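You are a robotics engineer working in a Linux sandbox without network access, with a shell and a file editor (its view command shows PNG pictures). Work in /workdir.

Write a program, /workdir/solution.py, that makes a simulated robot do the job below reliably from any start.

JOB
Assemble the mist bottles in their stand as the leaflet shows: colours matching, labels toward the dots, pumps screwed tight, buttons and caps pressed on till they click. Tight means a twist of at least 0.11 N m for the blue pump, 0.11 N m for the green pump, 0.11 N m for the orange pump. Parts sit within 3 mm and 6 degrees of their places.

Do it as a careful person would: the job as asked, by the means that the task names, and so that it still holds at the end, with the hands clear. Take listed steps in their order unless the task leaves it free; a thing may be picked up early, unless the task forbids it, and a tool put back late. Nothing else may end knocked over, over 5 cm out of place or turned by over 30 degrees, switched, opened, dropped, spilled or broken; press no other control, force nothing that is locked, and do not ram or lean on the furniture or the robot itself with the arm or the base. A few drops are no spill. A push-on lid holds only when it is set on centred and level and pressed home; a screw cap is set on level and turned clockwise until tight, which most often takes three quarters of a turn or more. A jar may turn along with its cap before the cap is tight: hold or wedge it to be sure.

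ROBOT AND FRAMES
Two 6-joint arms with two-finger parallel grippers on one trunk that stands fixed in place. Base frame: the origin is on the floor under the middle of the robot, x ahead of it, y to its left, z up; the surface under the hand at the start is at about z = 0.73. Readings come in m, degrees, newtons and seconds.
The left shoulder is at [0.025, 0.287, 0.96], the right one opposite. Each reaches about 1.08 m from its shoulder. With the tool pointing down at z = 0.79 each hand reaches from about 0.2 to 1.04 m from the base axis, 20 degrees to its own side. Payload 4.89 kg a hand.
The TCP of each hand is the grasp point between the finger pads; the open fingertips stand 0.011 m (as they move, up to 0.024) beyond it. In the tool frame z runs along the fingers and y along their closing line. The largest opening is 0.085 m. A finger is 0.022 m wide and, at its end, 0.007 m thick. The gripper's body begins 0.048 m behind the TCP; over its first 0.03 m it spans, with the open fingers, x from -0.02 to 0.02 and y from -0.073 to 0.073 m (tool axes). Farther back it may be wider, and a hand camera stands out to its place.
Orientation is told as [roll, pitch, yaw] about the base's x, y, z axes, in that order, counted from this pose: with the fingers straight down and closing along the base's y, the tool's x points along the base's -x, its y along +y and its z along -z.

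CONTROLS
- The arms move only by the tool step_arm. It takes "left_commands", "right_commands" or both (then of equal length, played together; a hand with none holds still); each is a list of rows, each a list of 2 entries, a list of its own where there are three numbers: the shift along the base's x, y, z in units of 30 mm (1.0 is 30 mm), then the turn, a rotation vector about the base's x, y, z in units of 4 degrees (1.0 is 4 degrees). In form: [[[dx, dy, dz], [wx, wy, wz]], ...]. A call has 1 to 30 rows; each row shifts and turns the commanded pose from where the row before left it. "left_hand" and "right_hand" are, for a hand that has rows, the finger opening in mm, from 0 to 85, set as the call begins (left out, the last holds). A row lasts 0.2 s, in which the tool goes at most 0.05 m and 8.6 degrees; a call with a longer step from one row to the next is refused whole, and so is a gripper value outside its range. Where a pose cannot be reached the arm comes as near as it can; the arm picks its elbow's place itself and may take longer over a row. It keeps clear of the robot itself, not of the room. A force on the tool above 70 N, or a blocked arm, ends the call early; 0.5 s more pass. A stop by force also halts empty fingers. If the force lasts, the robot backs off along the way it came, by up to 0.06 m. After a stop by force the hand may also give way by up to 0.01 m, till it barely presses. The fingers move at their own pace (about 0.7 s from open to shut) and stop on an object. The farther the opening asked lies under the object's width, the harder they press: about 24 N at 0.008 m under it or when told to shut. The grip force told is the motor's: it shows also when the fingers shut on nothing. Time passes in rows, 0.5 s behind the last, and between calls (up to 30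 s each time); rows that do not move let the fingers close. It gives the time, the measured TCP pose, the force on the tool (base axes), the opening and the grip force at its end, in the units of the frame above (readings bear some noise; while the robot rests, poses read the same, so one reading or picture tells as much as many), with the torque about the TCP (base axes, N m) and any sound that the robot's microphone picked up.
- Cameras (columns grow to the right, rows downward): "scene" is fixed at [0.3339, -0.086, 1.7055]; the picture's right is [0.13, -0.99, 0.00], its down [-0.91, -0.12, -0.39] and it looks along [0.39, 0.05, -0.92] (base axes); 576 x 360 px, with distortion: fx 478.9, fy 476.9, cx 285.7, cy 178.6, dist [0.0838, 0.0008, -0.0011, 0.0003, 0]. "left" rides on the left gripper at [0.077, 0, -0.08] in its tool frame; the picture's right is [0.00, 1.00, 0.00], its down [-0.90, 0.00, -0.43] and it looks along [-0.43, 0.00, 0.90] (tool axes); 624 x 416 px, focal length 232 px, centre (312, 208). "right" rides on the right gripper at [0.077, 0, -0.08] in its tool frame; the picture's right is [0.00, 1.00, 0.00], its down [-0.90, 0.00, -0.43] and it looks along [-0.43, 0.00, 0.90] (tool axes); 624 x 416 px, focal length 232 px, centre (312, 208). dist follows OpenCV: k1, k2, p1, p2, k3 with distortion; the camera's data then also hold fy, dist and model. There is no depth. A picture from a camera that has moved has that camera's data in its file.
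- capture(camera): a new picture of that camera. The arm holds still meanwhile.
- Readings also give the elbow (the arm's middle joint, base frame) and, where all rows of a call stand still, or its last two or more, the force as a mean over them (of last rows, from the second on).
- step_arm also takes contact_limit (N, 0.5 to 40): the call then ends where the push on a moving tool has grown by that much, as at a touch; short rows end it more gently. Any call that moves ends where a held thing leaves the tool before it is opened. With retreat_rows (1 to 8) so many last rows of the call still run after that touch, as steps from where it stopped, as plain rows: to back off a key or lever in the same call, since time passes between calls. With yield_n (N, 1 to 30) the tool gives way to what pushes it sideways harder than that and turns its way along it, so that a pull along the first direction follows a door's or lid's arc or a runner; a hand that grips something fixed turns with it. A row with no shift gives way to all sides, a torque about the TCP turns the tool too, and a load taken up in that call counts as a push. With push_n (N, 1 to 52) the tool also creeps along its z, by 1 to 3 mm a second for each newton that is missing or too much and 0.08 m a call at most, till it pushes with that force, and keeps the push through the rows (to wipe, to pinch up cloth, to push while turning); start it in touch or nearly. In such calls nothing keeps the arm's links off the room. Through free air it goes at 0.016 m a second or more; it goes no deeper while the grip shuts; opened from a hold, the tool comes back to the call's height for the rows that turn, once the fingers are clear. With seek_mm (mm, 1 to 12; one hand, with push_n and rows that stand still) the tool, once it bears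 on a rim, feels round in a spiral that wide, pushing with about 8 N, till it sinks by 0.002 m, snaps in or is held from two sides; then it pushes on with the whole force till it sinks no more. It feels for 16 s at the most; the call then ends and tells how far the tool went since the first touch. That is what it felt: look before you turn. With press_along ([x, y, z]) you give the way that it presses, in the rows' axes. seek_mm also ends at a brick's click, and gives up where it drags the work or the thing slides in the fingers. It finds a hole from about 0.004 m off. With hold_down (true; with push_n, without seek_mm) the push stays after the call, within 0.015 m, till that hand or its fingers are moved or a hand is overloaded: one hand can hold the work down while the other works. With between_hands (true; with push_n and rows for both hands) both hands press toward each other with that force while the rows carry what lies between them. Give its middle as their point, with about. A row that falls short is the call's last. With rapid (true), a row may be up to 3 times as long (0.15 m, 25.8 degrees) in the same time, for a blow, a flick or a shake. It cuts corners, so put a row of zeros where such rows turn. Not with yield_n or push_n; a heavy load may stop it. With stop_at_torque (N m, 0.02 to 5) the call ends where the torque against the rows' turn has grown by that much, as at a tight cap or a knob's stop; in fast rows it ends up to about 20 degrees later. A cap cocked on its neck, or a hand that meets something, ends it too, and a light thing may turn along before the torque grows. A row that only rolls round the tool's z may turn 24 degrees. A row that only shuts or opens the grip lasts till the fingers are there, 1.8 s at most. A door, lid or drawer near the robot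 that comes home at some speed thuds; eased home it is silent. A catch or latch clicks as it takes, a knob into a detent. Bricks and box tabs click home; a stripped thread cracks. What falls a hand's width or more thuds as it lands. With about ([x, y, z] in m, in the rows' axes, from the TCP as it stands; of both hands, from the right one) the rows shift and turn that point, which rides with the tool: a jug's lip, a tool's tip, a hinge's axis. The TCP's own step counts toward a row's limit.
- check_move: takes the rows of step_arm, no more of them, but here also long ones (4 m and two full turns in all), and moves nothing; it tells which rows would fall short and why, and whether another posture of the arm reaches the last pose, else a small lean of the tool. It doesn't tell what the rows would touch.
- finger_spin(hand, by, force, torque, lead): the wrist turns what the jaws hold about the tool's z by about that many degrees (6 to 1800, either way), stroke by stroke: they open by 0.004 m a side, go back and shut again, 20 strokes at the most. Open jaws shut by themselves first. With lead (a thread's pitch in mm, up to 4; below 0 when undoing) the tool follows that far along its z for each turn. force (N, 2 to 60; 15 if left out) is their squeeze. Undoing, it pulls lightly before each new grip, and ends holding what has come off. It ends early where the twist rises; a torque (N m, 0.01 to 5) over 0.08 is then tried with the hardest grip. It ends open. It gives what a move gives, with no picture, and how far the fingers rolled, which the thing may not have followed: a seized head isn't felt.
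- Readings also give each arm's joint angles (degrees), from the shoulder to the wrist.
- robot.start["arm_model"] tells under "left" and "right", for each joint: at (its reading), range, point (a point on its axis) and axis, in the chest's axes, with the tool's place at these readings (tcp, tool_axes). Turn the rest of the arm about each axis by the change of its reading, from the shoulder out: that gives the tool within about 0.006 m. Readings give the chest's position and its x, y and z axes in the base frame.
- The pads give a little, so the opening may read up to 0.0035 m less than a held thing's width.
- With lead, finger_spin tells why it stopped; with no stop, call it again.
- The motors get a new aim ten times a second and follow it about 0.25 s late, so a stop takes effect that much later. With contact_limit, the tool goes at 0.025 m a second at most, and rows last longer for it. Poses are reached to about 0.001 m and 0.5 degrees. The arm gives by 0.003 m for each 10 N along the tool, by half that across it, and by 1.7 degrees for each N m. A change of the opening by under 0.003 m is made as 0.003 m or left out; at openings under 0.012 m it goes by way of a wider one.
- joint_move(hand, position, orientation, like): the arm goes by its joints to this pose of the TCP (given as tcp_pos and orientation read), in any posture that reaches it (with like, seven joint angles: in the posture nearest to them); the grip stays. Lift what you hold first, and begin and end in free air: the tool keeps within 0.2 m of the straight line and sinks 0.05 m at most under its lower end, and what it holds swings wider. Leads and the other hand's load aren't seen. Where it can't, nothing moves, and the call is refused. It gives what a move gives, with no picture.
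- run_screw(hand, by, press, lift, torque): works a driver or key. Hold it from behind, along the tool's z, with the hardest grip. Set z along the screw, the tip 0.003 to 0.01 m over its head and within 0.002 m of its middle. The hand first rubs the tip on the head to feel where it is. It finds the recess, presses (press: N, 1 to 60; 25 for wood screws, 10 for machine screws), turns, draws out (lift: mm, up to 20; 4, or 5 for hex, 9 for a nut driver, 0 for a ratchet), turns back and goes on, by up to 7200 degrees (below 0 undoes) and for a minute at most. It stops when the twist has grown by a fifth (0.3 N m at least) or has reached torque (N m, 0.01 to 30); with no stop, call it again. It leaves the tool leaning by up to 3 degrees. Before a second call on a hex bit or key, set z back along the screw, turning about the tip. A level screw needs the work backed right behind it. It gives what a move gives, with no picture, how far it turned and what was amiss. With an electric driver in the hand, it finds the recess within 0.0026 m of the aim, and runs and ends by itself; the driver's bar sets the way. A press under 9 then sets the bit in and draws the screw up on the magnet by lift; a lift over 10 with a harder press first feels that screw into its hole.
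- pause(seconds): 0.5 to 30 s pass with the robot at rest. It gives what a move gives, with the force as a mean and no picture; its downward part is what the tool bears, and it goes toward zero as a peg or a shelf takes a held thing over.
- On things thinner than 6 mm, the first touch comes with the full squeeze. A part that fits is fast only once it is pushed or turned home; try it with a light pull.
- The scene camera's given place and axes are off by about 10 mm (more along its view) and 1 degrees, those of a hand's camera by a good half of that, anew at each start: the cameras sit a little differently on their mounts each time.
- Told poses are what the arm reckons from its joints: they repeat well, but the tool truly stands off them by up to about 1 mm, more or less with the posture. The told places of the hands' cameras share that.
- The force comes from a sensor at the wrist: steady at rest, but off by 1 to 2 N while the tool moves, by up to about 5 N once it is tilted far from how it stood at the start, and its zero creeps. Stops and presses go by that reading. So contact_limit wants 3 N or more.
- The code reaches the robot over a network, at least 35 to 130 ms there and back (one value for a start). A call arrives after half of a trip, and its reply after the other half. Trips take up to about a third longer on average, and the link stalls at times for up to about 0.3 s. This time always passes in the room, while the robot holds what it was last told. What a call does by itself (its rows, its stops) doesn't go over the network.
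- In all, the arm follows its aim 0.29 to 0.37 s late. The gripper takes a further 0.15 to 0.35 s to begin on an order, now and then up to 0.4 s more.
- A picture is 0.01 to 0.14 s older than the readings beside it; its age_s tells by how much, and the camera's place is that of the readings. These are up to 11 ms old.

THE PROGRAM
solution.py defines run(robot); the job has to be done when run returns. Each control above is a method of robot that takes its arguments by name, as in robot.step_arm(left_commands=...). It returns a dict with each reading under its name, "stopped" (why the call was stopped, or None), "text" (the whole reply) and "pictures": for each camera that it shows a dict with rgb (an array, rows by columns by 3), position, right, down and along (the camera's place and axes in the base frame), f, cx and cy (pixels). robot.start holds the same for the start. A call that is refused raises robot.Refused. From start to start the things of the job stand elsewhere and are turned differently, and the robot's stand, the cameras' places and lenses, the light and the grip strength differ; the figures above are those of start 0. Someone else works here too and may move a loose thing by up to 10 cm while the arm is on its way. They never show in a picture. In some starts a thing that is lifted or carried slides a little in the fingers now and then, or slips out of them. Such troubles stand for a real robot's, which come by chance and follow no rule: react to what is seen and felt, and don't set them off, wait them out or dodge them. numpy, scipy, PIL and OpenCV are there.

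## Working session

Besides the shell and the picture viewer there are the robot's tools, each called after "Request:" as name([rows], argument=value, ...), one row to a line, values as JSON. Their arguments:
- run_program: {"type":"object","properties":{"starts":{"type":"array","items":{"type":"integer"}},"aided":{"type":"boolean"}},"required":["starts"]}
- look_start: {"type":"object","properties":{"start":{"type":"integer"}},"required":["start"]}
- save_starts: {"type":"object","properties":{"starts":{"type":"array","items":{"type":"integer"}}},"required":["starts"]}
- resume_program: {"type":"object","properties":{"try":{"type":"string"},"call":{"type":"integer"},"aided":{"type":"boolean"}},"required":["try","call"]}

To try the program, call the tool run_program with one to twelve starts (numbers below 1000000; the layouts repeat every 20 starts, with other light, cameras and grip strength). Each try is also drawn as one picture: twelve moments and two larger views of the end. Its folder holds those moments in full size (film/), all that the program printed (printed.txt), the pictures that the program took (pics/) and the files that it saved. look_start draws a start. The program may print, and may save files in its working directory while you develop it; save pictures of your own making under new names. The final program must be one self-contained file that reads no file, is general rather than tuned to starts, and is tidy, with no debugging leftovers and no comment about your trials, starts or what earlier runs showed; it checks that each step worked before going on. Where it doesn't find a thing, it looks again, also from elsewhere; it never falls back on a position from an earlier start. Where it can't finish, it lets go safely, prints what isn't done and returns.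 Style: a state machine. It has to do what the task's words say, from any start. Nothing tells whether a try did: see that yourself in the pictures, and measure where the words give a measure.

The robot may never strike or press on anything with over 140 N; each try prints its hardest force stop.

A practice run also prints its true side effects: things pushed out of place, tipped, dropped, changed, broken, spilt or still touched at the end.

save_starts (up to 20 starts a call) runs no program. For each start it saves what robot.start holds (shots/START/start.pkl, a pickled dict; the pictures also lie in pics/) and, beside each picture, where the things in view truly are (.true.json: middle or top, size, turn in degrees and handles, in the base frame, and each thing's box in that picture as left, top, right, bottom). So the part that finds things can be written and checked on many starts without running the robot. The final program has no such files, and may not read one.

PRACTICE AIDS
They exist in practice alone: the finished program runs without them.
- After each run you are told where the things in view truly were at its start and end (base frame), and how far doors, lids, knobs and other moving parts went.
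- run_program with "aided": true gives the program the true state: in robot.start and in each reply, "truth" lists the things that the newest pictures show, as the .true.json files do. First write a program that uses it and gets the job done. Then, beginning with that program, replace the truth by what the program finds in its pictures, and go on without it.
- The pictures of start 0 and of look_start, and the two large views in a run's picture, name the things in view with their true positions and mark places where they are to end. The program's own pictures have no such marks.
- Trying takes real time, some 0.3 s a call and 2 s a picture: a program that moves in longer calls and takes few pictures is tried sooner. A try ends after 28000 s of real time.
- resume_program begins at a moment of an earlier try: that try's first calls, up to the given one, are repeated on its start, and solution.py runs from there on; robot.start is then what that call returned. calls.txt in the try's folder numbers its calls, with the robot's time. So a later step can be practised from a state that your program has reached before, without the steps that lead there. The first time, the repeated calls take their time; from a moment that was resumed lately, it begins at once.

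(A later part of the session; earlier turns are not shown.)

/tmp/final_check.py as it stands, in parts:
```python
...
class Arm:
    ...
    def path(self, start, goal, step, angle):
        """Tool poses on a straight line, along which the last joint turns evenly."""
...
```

Request:
run_program(starts=[100,101,102,103,104,105,106,107,108,109,110,111], aided=false)

```text
start 100: the program ran to its end; ended at 1009 s after 411 calls; force stops 0; side effects: none; picture: runs/035_start100/film.png
truly, at the start (base frame, m): blue mist bottle middle [0.744, 0.267, 0.795], turned 159.0 degrees; green mist bottle middle [0.85, 0.142, 0.795], turned -95.0 degrees; orange mist bottle middle [0.826, 0.228, 0.795], turned -68.0 degrees; blue pump middle [0.8, -0.28, 0.807], turned -90.0 degrees; blue spray button middle [0.595, -0.036, 0.749], turned 77.0 degrees; blue dust cap middle [0.56, -0.362, 0.741], turned -92.0 degrees; green pump middle [0.8, -0.17, 0.807], turned -90.0 degrees; green spray button middle [0.873, -0.325, 0.749], turned -97.0 degrees; green dust cap middle [0.585, -0.255, 0.753], turned 89.0 degrees; orange pump middle [0.8, -0.225, 0.807], turned -90.0 degrees; orange spray button middle [0.635, -0.288, 0.749], turned -135.0 degrees; orange dust cap middle [0.728, -0.289, 0.753], turned 173.0 degrees; bottle stand middle [0.669, 0.0, 0.76], turned -90.0 degrees; mist bottle board middle [0.715, 0.0, 0.78], turned -90.0 degrees; mist bottle leaflet middle [0.983, 0.0, 0.863], turned -90.0 degrees
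truly, at the end (base frame, m): blue mist bottle middle [0.676, 0.062, 0.803], turned -91.0 degrees; green mist bottle middle [0.675, 0.0, 0.803], turned -91.0 degrees; orange mist bottle middle [0.676, -0.062, 0.803], turned -90.0 degrees; blue pump middle [0.676, 0.062, 0.82], turned -77.0 degrees; blue spray button middle [0.676, 0.062, 0.877], turned 41.0 degrees; blue dust cap middle [0.676, 0.062, 0.875], turned -113.0 degrees; green pump middle [0.675, 0.0, 0.82], turned -133.0 degrees; green dust cap middle [0.675, 0.0, 0.875], turned -33.0 degrees; orange pump middle [0.676, -0.062, 0.82], turned -118.0 degrees; orange spray button middle [0.676, -0.062, 0.877], turned -125.0 degrees; orange dust cap middle [0.676, -0.062, 0.875], turned 178.0 degrees
All three bottles are assembled.

start 101: the program ran to its end; ended at 1034 s after 451 calls; force stops 0; side effects: none; picture: runs/035_start101/film.png
truly, at the start (base frame, m): blue mist bottle middle [0.711, 0.275, 0.795], turned 116.0 degrees; green mist bottle middle [0.716, -0.094, 0.795], turned -163.0 degrees; orange mist bottle middle [0.468, 0.026, 0.795], turned -73.0 degrees; blue pump middle [0.7, -0.28, 0.807], turned -90.0 degrees; blue spray button middle [0.672, -0.315, 0.749], turned -32.0 degrees; blue dust cap middle [0.554, -0.142, 0.753], turned -97.0 degrees; green pump middle [0.7, -0.17, 0.807], turned -90.0 degrees; green spray button middle [0.528, -0.196, 0.749], turned 111.0 degrees; green dust cap middle [0.657, -0.264, 0.753], turned 143.0 degrees; orange pump middle [0.7, -0.225, 0.807], turned -90.0 degrees; orange spray button middle [0.505, 0.114, 0.749], turned -39.0 degrees; orange dust cap middle [0.404, -0.075, 0.741], turned 1.0 degrees;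 bottle stand middle [0.569, 0.0, 0.76], turned -90.0 degrees; mist bottle board middle [0.615, 0.0, 0.78], turned -90.0 degrees; mist bottle leaflet middle [0.883, 0.0, 0.863], turned -90.0 degrees
truly, at the end (base frame, m): blue mist bottle middle [0.576, 0.062, 0.803], turned -89.0 degrees; green mist bottle middle [0.576, 0.0, 0.803], turned -90.0 degrees; orange mist bottle middle [0.576, -0.062, 0.803], turned -90.0 degrees; blue pump middle [0.576, 0.062, 0.82], turned -71.0 degrees; blue spray button middle [0.576, 0.062, 0.877], turned -35.0 degrees; blue dust cap middle [0.576, 0.062, 0.875], turned 166.0 degrees; green pump middle [0.576, 0.0, 0.82], turned -120.0 degrees; green spray button middle [0.576, 0.0, 0.877], turned 115.0 degrees; green dust cap middle [0.576, 0.0, 0.875], turned 175.0 degrees; orange pump middle [0.576, -0.062, 0.82], turned -119.0 degrees; orange spray button middle [0.576, -0.062, 0.877], turned 32.0 degrees; orange dust cap middle [0.576, -0.062, 0.875], turned -147.0 degrees
truly, parts that move: light switch rocker turns from -7 (shut) to 7 (open) degrees: 7 at the start, 7 to 7 on the way, 7 at the end
The orange bottle has slid in the fingers.
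The orange button may have moved.
The orange button is not where it was seen.
All three bottles are assembled.

start 102: the program ran to its end; ended at 1014 s after 426 calls; force stops 0; side effects: none; picture: runs/035_start102/film.png
truly, at the start (base frame, m): blue mist bottle middle [0.591, 0.242, 0.795], turned 121.0 degrees; green mist bottle middle [0.671, 0.141, 0.795], turned 125.0 degrees; orange mist bottle middle [0.727, 0.199, 0.795], turned 92.0 degrees; blue pump middle [0.7, -0.33, 0.807], turned -90.0 degrees; blue spray button middle [0.463, -0.151, 0.749], turned 176.0 degrees; blue dust cap middle [0.508, -0.233, 0.753], turned -123.0 degrees; green pump middle [0.7, -0.22, 0.807], turned -90.0 degrees; green spray button middle [0.425, -0.331, 0.737], turned -169.0 degrees; green dust cap middle [0.578, -0.376, 0.753], turned 160.0 degrees; orange pump middle [0.7, -0.275, 0.807], turned -90.0 degrees; orange dust cap middle [0.762, -0.291, 0.753], turned -176.0 degrees; bottle stand middle [0.569, -0.05, 0.76], turned -90.0 degrees; mist bottle board middle [0.615, -0.05, 0.78], turned -90.0 degrees; mist bottle leaflet middle [0.883, -0.05, 0.863], turned -90.0 degrees
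truly, at the end (base frame, m): blue mist bottle middle [0.576, 0.012, 0.803], turned -89.0 degrees; green mist bottle middle [0.576, -0.05, 0.803], turned -91.0 degrees; orange mist bottle middle [0.576, -0.112, 0.803], turned -89.0 degrees; blue pump middle [0.576, 0.012, 0.82], turned -67.0 degrees; blue spray button middle [0.576, 0.012, 0.877], turned 177.0 degrees; blue dust cap middle [0.576, 0.012, 0.875], turned -97.0 degrees; green pump middle [0.576, -0.05, 0.82], turned -122.0 degrees; green dust cap middle [0.576, -0.05, 0.875], turned -146.0 degrees; orange pump middle [0.576, -0.112, 0.82], turned -24.0 degrees; orange spray button middle [0.576, -0.112, 0.877], turned 135.0 degrees; orange dust cap middle [0.576, -0.112, 0.875], turned 2.0 degrees
All three bottles are assembled.

start 103: the program ran to its end; ended at 1057 s after 438 calls; force stops 0; side effects: none; picture: runs/035_start103/film.png
truly, at the start (base frame, m): blue mist bottle middle [0.664, 0.358, 0.795], turned -133.0 degrees; green mist bottle middle [0.737, 0.123, 0.795], turned 38.0 degrees; orange mist bottle middle [0.738, 0.314, 0.795], turned 137.0 degrees; blue pump middle [0.75, -0.23, 0.807], turned -90.0 degrees; blue spray button middle [0.816, -0.231, 0.749], turned 46.0 degrees; blue dust cap middle [0.599, -0.254, 0.753], turned 161.0 degrees; green pump middle [0.75, -0.12, 0.807], turned -90.0 degrees; green spray button middle [0.492, -0.085, 0.737], turned -43.0 degrees; green dust cap middle [0.487, -0.138, 0.744], turned -168.0 degrees; orange pump middle [0.75, -0.175, 0.807], turned -90.0 degrees; orange spray button middle [0.536, 0.212, 0.749], turned -70.0 degrees; orange dust cap middle [0.513, -0.175, 0.753], turned 120.0 degrees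; bottle stand middle [0.619, 0.05, 0.76], turned -90.0 degrees; mist bottle board middle [0.665, 0.05, 0.78], turned -90.0 degrees; mist bottle leaflet middle [0.933, 0.05, 0.863], turned -90.0 degrees
truly, at the end (base frame, m): blue mist bottle middle [0.626, 0.113, 0.803], turned -91.0 degrees; green mist bottle middle [0.626, 0.051, 0.803], turned -91.0 degrees; orange mist bottle middle [0.626, -0.011, 0.803], turned -89.0 degrees; blue pump middle [0.626, 0.113, 0.82], turned -74.0 degrees; blue dust cap middle [0.626, 0.113, 0.875], turned -61.0 degrees; green pump middle [0.626, 0.051, 0.82], turned -127.0 degrees; green spray button middle [0.626, 0.051, 0.877], turned -33.0 degrees; green dust cap middle [0.626, 0.051, 0.875], turned 122.0 degrees; orange pump middle [0.626, -0.011, 0.82], turned -129.0 degrees; orange spray button middle [0.626, -0.011, 0.877], turned -71.0 degrees; orange dust cap middle [0.626, -0.011, 0.875], turned -35.0 degrees
FIT: the left arm was stopped: stopped in row 4 (left hand): the held thing left the tool; the commanded pose is now the measured one
The orange bottle has slipped out of the fingers.
All three bottles are assembled.

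start 104: the program ran to its end; ended at 1080 s after 443 calls; force stops 0; side effects: none; picture: runs/035_start104/film.png
truly, at the start (base frame, m): blue mist bottle middle [0.566, 0.279, 0.795], turned 167.0 degrees; green mist bottle middle [0.755, 0.165, 0.795], turned -21.0 degrees; orange mist bottle middle [0.412, 0.244, 0.747], turned 83.0 degrees; blue pump middle [0.75, -0.23, 0.807], turned -90.0 degrees; blue spray button middle [0.598, -0.253, 0.749], turned 171.0 degrees; blue dust cap middle [0.539, -0.255, 0.753], turned -112.0 degrees; green pump middle [0.75, -0.12, 0.807], turned -90.0 degrees; green spray button middle [0.625, -0.087, 0.749], turned -67.0 degrees; green dust cap middle [0.711, -0.31, 0.744], turned -101.0 degrees; orange pump middle [0.75, -0.175, 0.807], turned -90.0 degrees; orange spray button middle [0.515, -0.115, 0.749], turned -71.0 degrees; orange dust cap middle [0.689, -0.185, 0.753], turned -105.0 degrees; bottle stand middle [0.619, 0.05, 0.76], turned -90.0 degrees; mist bottle board middle [0.665, 0.05, 0.78], turned -90.0 degrees
truly, at the end (base frame, m): blue mist bottle middle [0.626, 0.112, 0.803], turned -90.0 degrees; green mist bottle middle [0.626, 0.05, 0.803], turned -90.0 degrees; orange mist bottle middle [0.627, -0.012, 0.803], turned -88.0 degrees; blue pump middle [0.626, 0.112, 0.82], turned -84.0 degrees; blue spray button middle [0.626, 0.112, 0.877], turned 177.0 degrees; blue dust cap middle [0.626, 0.112, 0.875], turned -164.0 degrees; green pump middle [0.626, 0.05, 0.82], turned -122.0 degrees; green spray button middle [0.626, 0.05, 0.877], turned -143.0 degrees; green dust cap middle [0.626, 0.05, 0.875], turned -97.0 degrees; orange pump middle [0.627, -0.012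, 0.82], turned -112.0 degrees; orange spray button middle [0.627, -0.012, 0.877], turned -66.0 degrees; orange dust cap middle [0.627, -0.012, 0.875], turned -63.0 degrees
The orange bottle is not where it was seen.
The orange button is not where it was seen.
All three bottles are assembled.

start 105: the program ran to its end; ended at 986 s after 420 calls; force stops 0; side effects: none; picture: runs/035_start105/film.png
truly, at the start (base frame, m): blue mist bottle middle [0.534, 0.267, 0.795], turned 116.0 degrees; green mist bottle middle [0.796, 0.026, 0.795], turned 127.0 degrees; orange mist bottle middle [0.574, 0.447, 0.747], turned 91.0 degrees; blue pump middle [0.75, -0.23, 0.807], turned -90.0 degrees; blue spray button middle [0.539, 0.133, 0.749], turned 28.0 degrees; blue dust cap middle [0.576, -0.232, 0.753], turned 154.0 degrees; green pump middle [0.75, -0.12, 0.807], turned -90.0 degrees; green spray button middle [0.52, -0.199, 0.749], turned -34.0 degrees; green dust cap middle [0.509, -0.272, 0.753], turned 152.0 degrees; orange pump middle [0.75, -0.175, 0.807], turned -90.0 degrees; orange spray button middle [0.547, 0.034, 0.749], turned -81.0 degrees; orange dust cap middle [0.629, -0.235, 0.753], turned 164.0 degrees; bottle stand middle [0.619, 0.05, 0.76], turned -90.0 degrees; mist bottle board middle [0.665, 0.05, 0.78], turned -90.0 degrees; mist bottle leaflet middle [0.933, 0.05, 0.863], turned -90.0 degrees
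truly, at the end (base frame, m): blue mist bottle middle [0.626, 0.111, 0.803], turned -90.0 degrees; green mist bottle middle [0.626, 0.05, 0.803], turned -90.0 degrees; orange mist bottle middle [0.626, -0.012, 0.803], turned -90.0 degrees; blue pump middle [0.626, 0.111, 0.82], turned -84.0 degrees; blue spray button middle [0.626, 0.111, 0.877], turned 12.0 degrees; blue dust cap middle [0.626, 0.111, 0.875], turned 131.0 degrees; green pump middle [0.626, 0.05, 0.82], turned -114.0 degrees; green dust cap middle [0.626, 0.05, 0.875], turned 109.0 degrees; orange pump middle [0.626, -0.012, 0.82], turned -121.0 degrees; orange spray button middle [0.626, -0.012, 0.877], turned -90.0 degrees; orange dust cap middle [0.626, -0.012, 0.875], turned -162.0 degrees
The green cap is not where it was seen.
All three bottles are assembled.

start 106: the program ran to its end; ended at 1129 s after 471 calls; force stops 0; side effects: none; picture: runs/035_start106/film.png
truly, at the start (base frame, m): blue mist bottle middle [0.732, 0.247, 0.795], turned 178.0 degrees; green mist bottle middle [0.794, 0.15, 0.795], turned 84.0 degrees; orange mist bottle middle [0.524, -0.021, 0.795], turned -136.0 degrees; blue pump middle [0.75, -0.33, 0.807], turned -90.0 degrees; blue spray button middle [0.513, -0.342, 0.749], turned 77.0 degrees; blue dust cap middle [0.51, -0.13, 0.753], turned -113.0 degrees; green pump middle [0.75, -0.22, 0.807], turned -90.0 degrees; green spray button middle [0.583, -0.186, 0.749], turned 57.0 degrees; green dust cap middle [0.791, -0.408, 0.744], turned -84.0 degrees; orange pump middle [0.75, -0.275, 0.807], turned -90.0 degrees; orange spray button middle [0.593, -0.247, 0.749], turned -130.0 degrees; orange dust cap middle [0.671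, -0.308, 0.753], turned 128.0 degrees; bottle stand middle [0.619, -0.05, 0.76], turned -90.0 degrees; mist bottle board middle [0.665, -0.05, 0.78], turned -90.0 degrees
truly, at the end (base frame, m): blue mist bottle middle [0.626, 0.012, 0.803], turned -91.0 degrees; green mist bottle middle [0.626, -0.05, 0.803], turned -90.0 degrees; orange mist bottle middle [0.626, -0.113, 0.803], turned -91.0 degrees; blue pump middle [0.626, 0.012, 0.82], turned -69.0 degrees; blue spray button middle [0.626, 0.012, 0.877], turned 90.0 degrees; blue dust cap middle [0.626, 0.012, 0.875], turned -164.0 degrees; green pump middle [0.626, -0.05, 0.82], turned -124.0 degrees; green spray button middle [0.626, -0.05, 0.877], turned -24.0 degrees; green dust cap middle [0.626, -0.05, 0.875], turned -144.0 degrees; orange pump middle [0.626, -0.113, 0.82], turned -32.0 degrees; orange spray button middle [0.626, -0.113, 0.877], turned -121.0 degrees; orange dust cap middle [0.626, -0.113, 0.875], turned -154.0 degrees
truly, parts that move: light switch rocker turns from -7 (shut) to 7 (open) degrees: 7 at the start, 7 to 7 on the way, 7 at the end
The green cap was not found.
The blue button is not where it was seen.
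The green cap was not found.
All three bottles are assembled.

start 107: the program ran to its end; ended at 1052 s after 428 calls; force stops 0; side effects: none; picture: runs/035_start107/film.png
truly, at the start (base frame, m): blue mist bottle middle [0.527, 0.31, 0.795], turned -4.0 degrees; green mist bottle middle [0.659, 0.261, 0.795], turned 46.0 degrees; orange mist bottle middle [0.565, 0.373, 0.795], turned 152.0 degrees; blue pump middle [0.75, -0.23, 0.807], turned -90.0 degrees; blue spray button middle [0.707, -0.177, 0.749], turned 124.0 degrees; blue dust cap middle [0.796, -0.221, 0.753], turned 114.0 degrees; green pump middle [0.75, -0.12, 0.807], turned -90.0 degrees; green spray button middle [0.534, 0.077, 0.749], turned 153.0 degrees; green dust cap middle [0.793, -0.18, 0.753], turned -79.0 degrees; orange pump middle [0.75, -0.175, 0.807], turned -90.0 degrees; orange spray button middle [0.512, -0.1, 0.749], turned 12.0 degrees; orange dust cap middle [0.533, -0.221, 0.753], turned -48.0 degrees; bottle stand middle [0.619, 0.05, 0.76], turned -90.0 degrees; mist bottle board middle [0.665, 0.05, 0.78], turned -90.0 degrees
truly, at the end (base frame, m): blue mist bottle middle [0.625, 0.112, 0.803], turned -90.0 degrees; green mist bottle middle [0.625, 0.05, 0.803], turned -88.0 degrees; orange mist bottle middle [0.625, -0.012, 0.803], turned -89.0 degrees; blue pump middle [0.625, 0.112, 0.82], turned -82.0 degrees; blue spray button middle [0.625, 0.112, 0.877], turned 132.0 degrees; blue dust cap middle [0.625, 0.112, 0.875], turned -144.0 degrees; green pump middle [0.625, 0.05, 0.82], turned -119.0 degrees; green spray button middle [0.625, 0.05, 0.877], turned 165.0 degrees; green dust cap middle [0.625, 0.05, 0.875],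 turned 99.0 degrees; orange pump middle [0.625, -0.012, 0.82], turned -116.0 degrees; orange spray button middle [0.625, -0.012, 0.877], turned 6.0 degrees; orange dust cap middle [0.625, -0.012, 0.875], turned -62.0 degrees
The orange bottle has slid in the fingers.
There is no room to take the green cap.
There is no room to take the blue cap.
There is no room to take the green cap.
There is no room to take the blue cap.
The green cap may have moved.
The green cap is not where it was seen.
All three bottles are assembled.

start 108: the program ran to its end; ended at 989 s after 406 calls; force stops 0; side effects: none; picture: runs/035_start108/film.png
truly, at the start (base frame, m): blue mist bottle middle [0.58, 0.117, 0.795], turned -96.0 degrees; green mist bottle middle [0.733, 0.145, 0.795], turned 56.0 degrees; orange mist bottle middle [0.707, 0.243, 0.795], turned 142.0 degrees; blue pump middle [0.8, -0.33, 0.807], turned -90.0 degrees; blue spray button middle [0.603, 0.055, 0.749], turned 80.0 degrees; blue dust cap middle [0.636, -0.238, 0.753], turned -102.0 degrees; green pump middle [0.8, -0.22, 0.807], turned -90.0 degrees; green spray button middle [0.589, -0.281, 0.749], turned 50.0 degrees; green dust cap middle [0.851, -0.322, 0.753], turned -84.0 degrees; orange pump middle [0.8, -0.275, 0.807], turned -90.0 degrees; orange spray button middle [0.56, -0.183, 0.749], turned 119.0 degrees; orange dust cap middle [0.572, -0.053, 0.753], turned 58.0 degrees; bottle stand middle [0.669, -0.05, 0.76], turned -90.0 degrees; mist bottle board middle [0.715, -0.05, 0.78], turned -90.0 degrees
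truly, at the end (base frame, m): blue mist bottle middle [0.675, 0.012, 0.803], turned -88.0 degrees; green mist bottle middle [0.676, -0.05, 0.803], turned -90.0 degrees; orange mist bottle middle [0.676, -0.112, 0.803], turned -91.0 degrees; blue pump middle [0.675, 0.012, 0.82], turned -74.0 degrees; blue spray button middle [0.675, 0.012, 0.877], turned 158.0 degrees; blue dust cap middle [0.675, 0.012, 0.875], turned -176.0 degrees; green pump middle [0.676, -0.05, 0.82], turned -117.0 degrees; green dust cap middle [0.676, -0.05, 0.875], turned -4.0 degrees; orange pump middle [0.676, -0.112, 0.82], turned -26.0 degrees; orange spray button middle [0.676, -0.112, 0.877], turned 121.0 degrees; orange dust cap middle [0.676, -0.112, 0.875], turned -146.0 degrees
The green bottle has slid in the fingers.
All three bottles are assembled.

start 109: the program ran to its end; ended at 1110 s after 476 calls; force stops 0; side effects: none; picture: runs/035_start109/film.png
truly, at the start (base frame, m): blue mist bottle middle [0.656, 0.341, 0.795], turned -104.0 degrees; green mist bottle middle [0.731, -0.004, 0.795], turned -169.0 degrees; orange mist bottle middle [0.428, 0.18, 0.747], turned 101.0 degrees; blue pump middle [0.75, -0.23, 0.807], turned -90.0 degrees; blue spray button middle [0.515, -0.262, 0.749], turned 39.0 degrees; blue dust cap middle [0.635, -0.08, 0.753], turned 165.0 degrees; green pump middle [0.75, -0.12, 0.807], turned -90.0 degrees; green spray button middle [0.692, -0.301, 0.737], turned 147.0 degrees; green dust cap middle [0.84, -0.276, 0.746], turned 21.0 degrees; orange pump middle [0.75, -0.175, 0.807], turned -90.0 degrees; orange spray button middle [0.542, 0.07, 0.749], turned 143.0 degrees; orange dust cap middle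 [0.618, -0.237, 0.753], turned -130.0 degrees; bottle stand middle [0.619, 0.05, 0.76], turned -90.0 degrees; mist bottle board middle [0.665, 0.05, 0.78], turned -90.0 degrees; mist bottle leaflet middle [0.933, 0.05, 0.863], turned -90.0 degrees
truly, at the end (base frame, m): blue mist bottle middle [0.626, 0.112, 0.803], turned -90.0 degrees; green mist bottle middle [0.626, 0.05, 0.803], turned -90.0 degrees; orange mist bottle middle [0.626, -0.012, 0.803], turned -91.0 degrees; blue pump middle [0.626, 0.112, 0.82], turned -75.0 degrees; blue spray button middle [0.626, 0.112, 0.877], turned 53.0 degrees; blue dust cap middle [0.626, 0.112, 0.875], turned 172.0 degrees; green pump middle [0.626, 0.05, 0.82], turned -110.0 degrees; green spray button middle [0.626, 0.05, 0.877], turned -132.0 degrees; orange pump middle [0.626, -0.012, 0.82], turned -113.0 degrees; orange spray button middle [0.626, -0.012, 0.877], turned 132.0 degrees; orange dust cap middle [0.626, -0.012, 0.875], turned -73.0 degrees
The orange cap has slid in the fingers.
All three bottles are assembled.

start 110: the program ran to its end; ended at 965 s after 401 calls; force stops 0; side effects: none; picture: runs/035_start110/film.png
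truly, at the start (base frame, m): blue mist bottle middle [0.526, 0.094, 0.795], turned 46.0 degrees; green mist bottle middle [0.796, 0.126, 0.795], turned 176.0 degrees; orange mist bottle middle [0.767, 0.242, 0.795], turned -19.0 degrees; blue pump middle [0.75, -0.28, 0.807], turned -90.0 degrees; blue spray button middle [0.546, -0.058, 0.749], turned 41.0 degrees; blue dust cap middle [0.54, -0.179, 0.753], turned -79.0 degrees; green pump middle [0.75, -0.17, 0.807], turned -90.0 degrees; green spray button middle [0.55, 0.007, 0.749], turned 39.0 degrees; green dust cap middle [0.603, -0.251, 0.753], turned -120.0 degrees; orange pump middle [0.75, -0.225, 0.807], turned -90.0 degrees; orange spray button middle [0.69, -0.26, 0.749], turned 138.0 degrees; orange dust cap middle [0.486, -0.229, 0.741], turned 177.0 degrees; bottle stand middle [0.619, 0.0, 0.76], turned -90.0 degrees; mist bottle board middle [0.665, 0.0, 0.78], turned -90.0 degrees
truly, at the end (base frame, m): blue mist bottle middle [0.626, 0.062, 0.803], turned -89.0 degrees; green mist bottle middle [0.626, 0.0, 0.803], turned -89.0 degrees; orange mist bottle middle [0.626, -0.062, 0.803], turned -91.0 degrees; blue pump middle [0.626, 0.062, 0.82], turned -81.0 degrees; blue spray button middle [0.626, 0.062, 0.877], turned 21.0 degrees; blue dust cap middle [0.626, 0.062, 0.875], turned -128.0 degrees; green pump middle [0.626, 0.0, 0.82], turned -119.0 degrees; green spray button middle [0.626, 0.0, 0.877], turned 22.0 degrees; green dust cap middle [0.626, 0.0, 0.875], turned -61.0 degrees; orange pump middle [0.626, -0.062, 0.82], turned -128.0 degrees; orange spray button middle [0.626, -0.062, 0.877], turned 148.0 degrees; orange dust cap middle [0.626, -0.062, 0.875], turned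 -161.0 degrees
All three bottles are assembled.

start 111: the program ran to its end; ended at 1024 s after 428 calls; force stops 0; side effects: none; picture: runs/035_start111/film.png
truly, at the start (base frame, m): blue mist bottle middle [0.694, 0.303, 0.795], turned -103.0 degrees; green mist bottle middle [0.746, 0.015, 0.795], turned -86.0 degrees; orange mist bottle middle [0.465, 0.069, 0.795], turned -155.0 degrees; blue pump middle [0.7, -0.28, 0.807], turned -90.0 degrees; blue spray button middle [0.631, -0.249, 0.749], turned -106.0 degrees; blue dust cap middle [0.521, -0.224, 0.753], turned 13.0 degrees; green pump middle [0.7, -0.17, 0.807], turned -90.0 degrees; green spray button middle [0.554, -0.302, 0.749], turned 178.0 degrees; green dust cap middle [0.795, -0.298, 0.741], turned -4.0 degrees; orange pump middle [0.7, -0.225, 0.807], turned -90.0 degrees; orange dust cap middle [0.486, -0.044, 0.753], turned 30.0 degrees; bottle stand middle [0.569, 0.0, 0.76], turned -90.0 degrees; mist bottle leaflet middle [0.883, 0.0, 0.863], turned -90.0 degrees; mist bottle board middle [0.615, 0.0, 0.78], turned -90.0 degrees
truly, at the end (base frame, m): blue mist bottle middle [0.576, 0.062, 0.803], turned -89.0 degrees; green mist bottle middle [0.576, 0.0, 0.803], turned -91.0 degrees; orange mist bottle middle [0.576, -0.062, 0.803], turned -90.0 degrees; blue pump middle [0.576, 0.062, 0.82], turned -90.0 degrees; blue spray button middle [0.576, 0.062, 0.877], turned -93.0 degrees; blue dust cap middle [0.576, 0.062, 0.875], turned -36.0 degrees; green pump middle [0.576, 0.0, 0.82], turned -41.0 degrees; green dust cap middle [0.576, 0.0, 0.875], turned -136.0 degrees; orange pump middle [0.576, -0.062, 0.82], turned -116.0 degrees;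 orange spray button middle [0.576, -0.062, 0.877], turned -158.0 degrees; orange dust cap middle [0.576, -0.062, 0.875], turned 170.0 degrees
The green button is not where it was seen.
The orange button is not where it was seen.
All three bottles are assembled.
```

```bash
cd /workdir/runs; ls 035_start109 035_start109/film; ls 035_start109/pics | tail -8; tail -5 035_start109/calls.txt | cut -c1-300
```

```text
035_start109:
calls.txt
film
film.png
pics
printed.txt
solution.py

035_start109/film:
00_0s.png
01_34s.png
02_90s.png
03_118s.png
04_162s.png
05_206s.png
06_277s.png
07_395s.png
08_552s.png
09_725s.png
10_947s.png
11_1110s.png
504_right.json
504_right.png
508_right.json
508_right.png
511_right.json
511_right.png
520_right.json
520_right.png
472 1102.5 s step_arm
473 1103.5 s step_arm
474 1106.2 s step_arm
475 1106.3 s capture
476 1109.8 s step_arm
```

View /workdir/runs/035_start109/film.png

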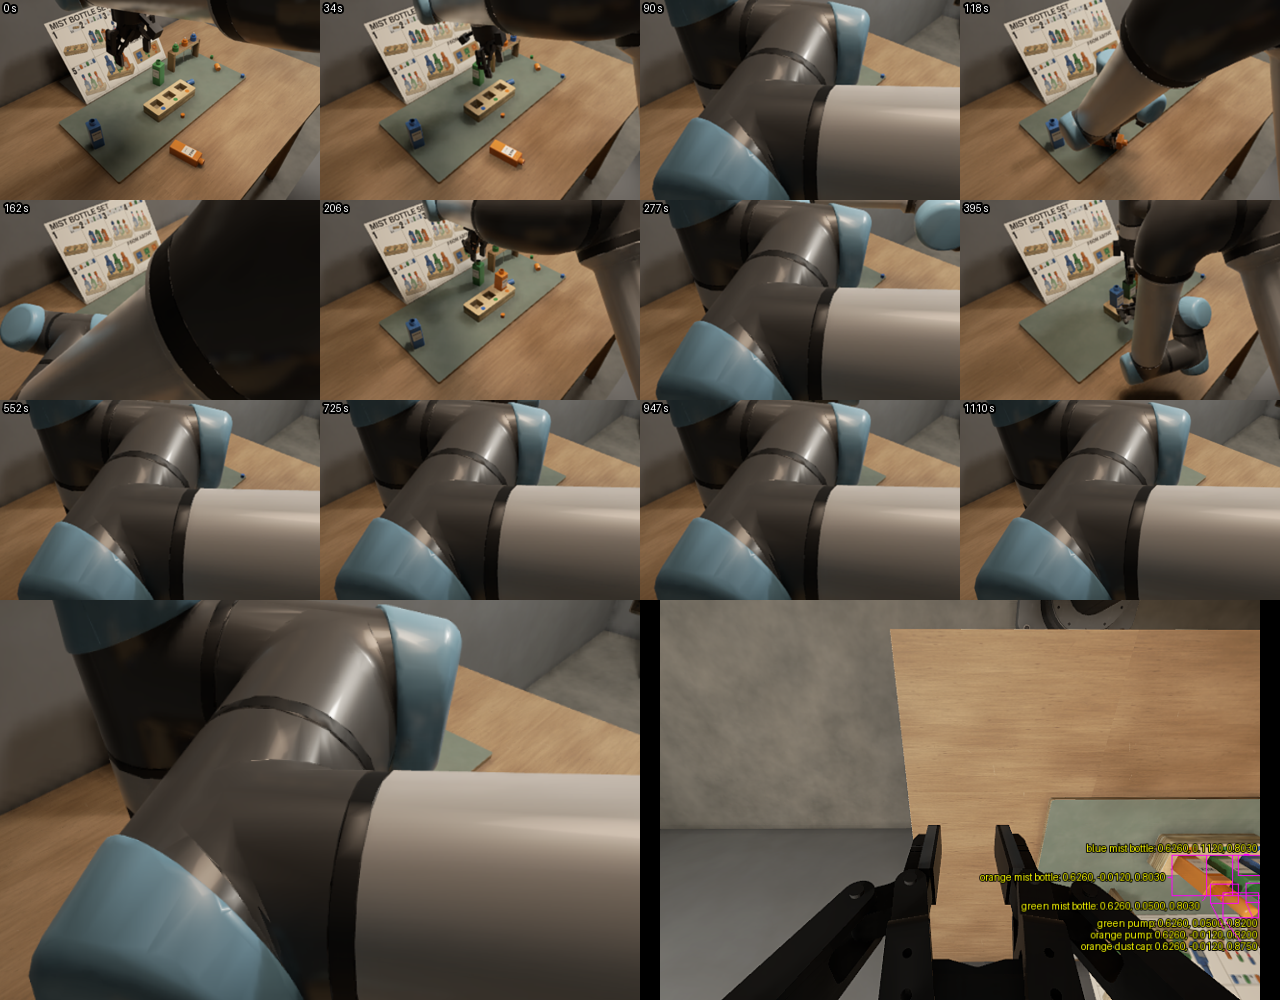

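```bash
cd /workdir/runs; cat > /tmp/last.py <<'EOF'
import sys,glob,os,json
from PIL import Image, ImageDraw
import numpy as np
run=sys.argv[1]
ds=sorted(glob.glob(f'/workdir/runs/{run}_start*'))
tiles=[]
for d in ds:
    ps=sorted(glob.glob(d+'/pics/*.png'), key=lambda p:int(os.path.basename(p).split('_')[0]))
    p=ps[-1]
    im=Image.open(p).convert('RGB')
    ImageDraw.Draw(im).text((5,5),os.path.basename(d)+' '+os.path.basename(p),fill=(255,255,0))
    tiles.append(im)
W,H=tiles[0].size
n=len(tiles)
for k in range(0,n,6):
    sub=tiles[k:k+6]
    out=Image.new('RGB',(W*3,H*2))
    for i,t in enumerate(sub): out.paste(t,((i%3)*W,(i//3)*H))
    out.save(f'/tmp/last_{run}_{k//6}.png')
EOF
python /tmp/last.py 035; ls /tmp/last_035*
```

```text
/tmp/last_035_0.png
/tmp/last_035_1.png
```

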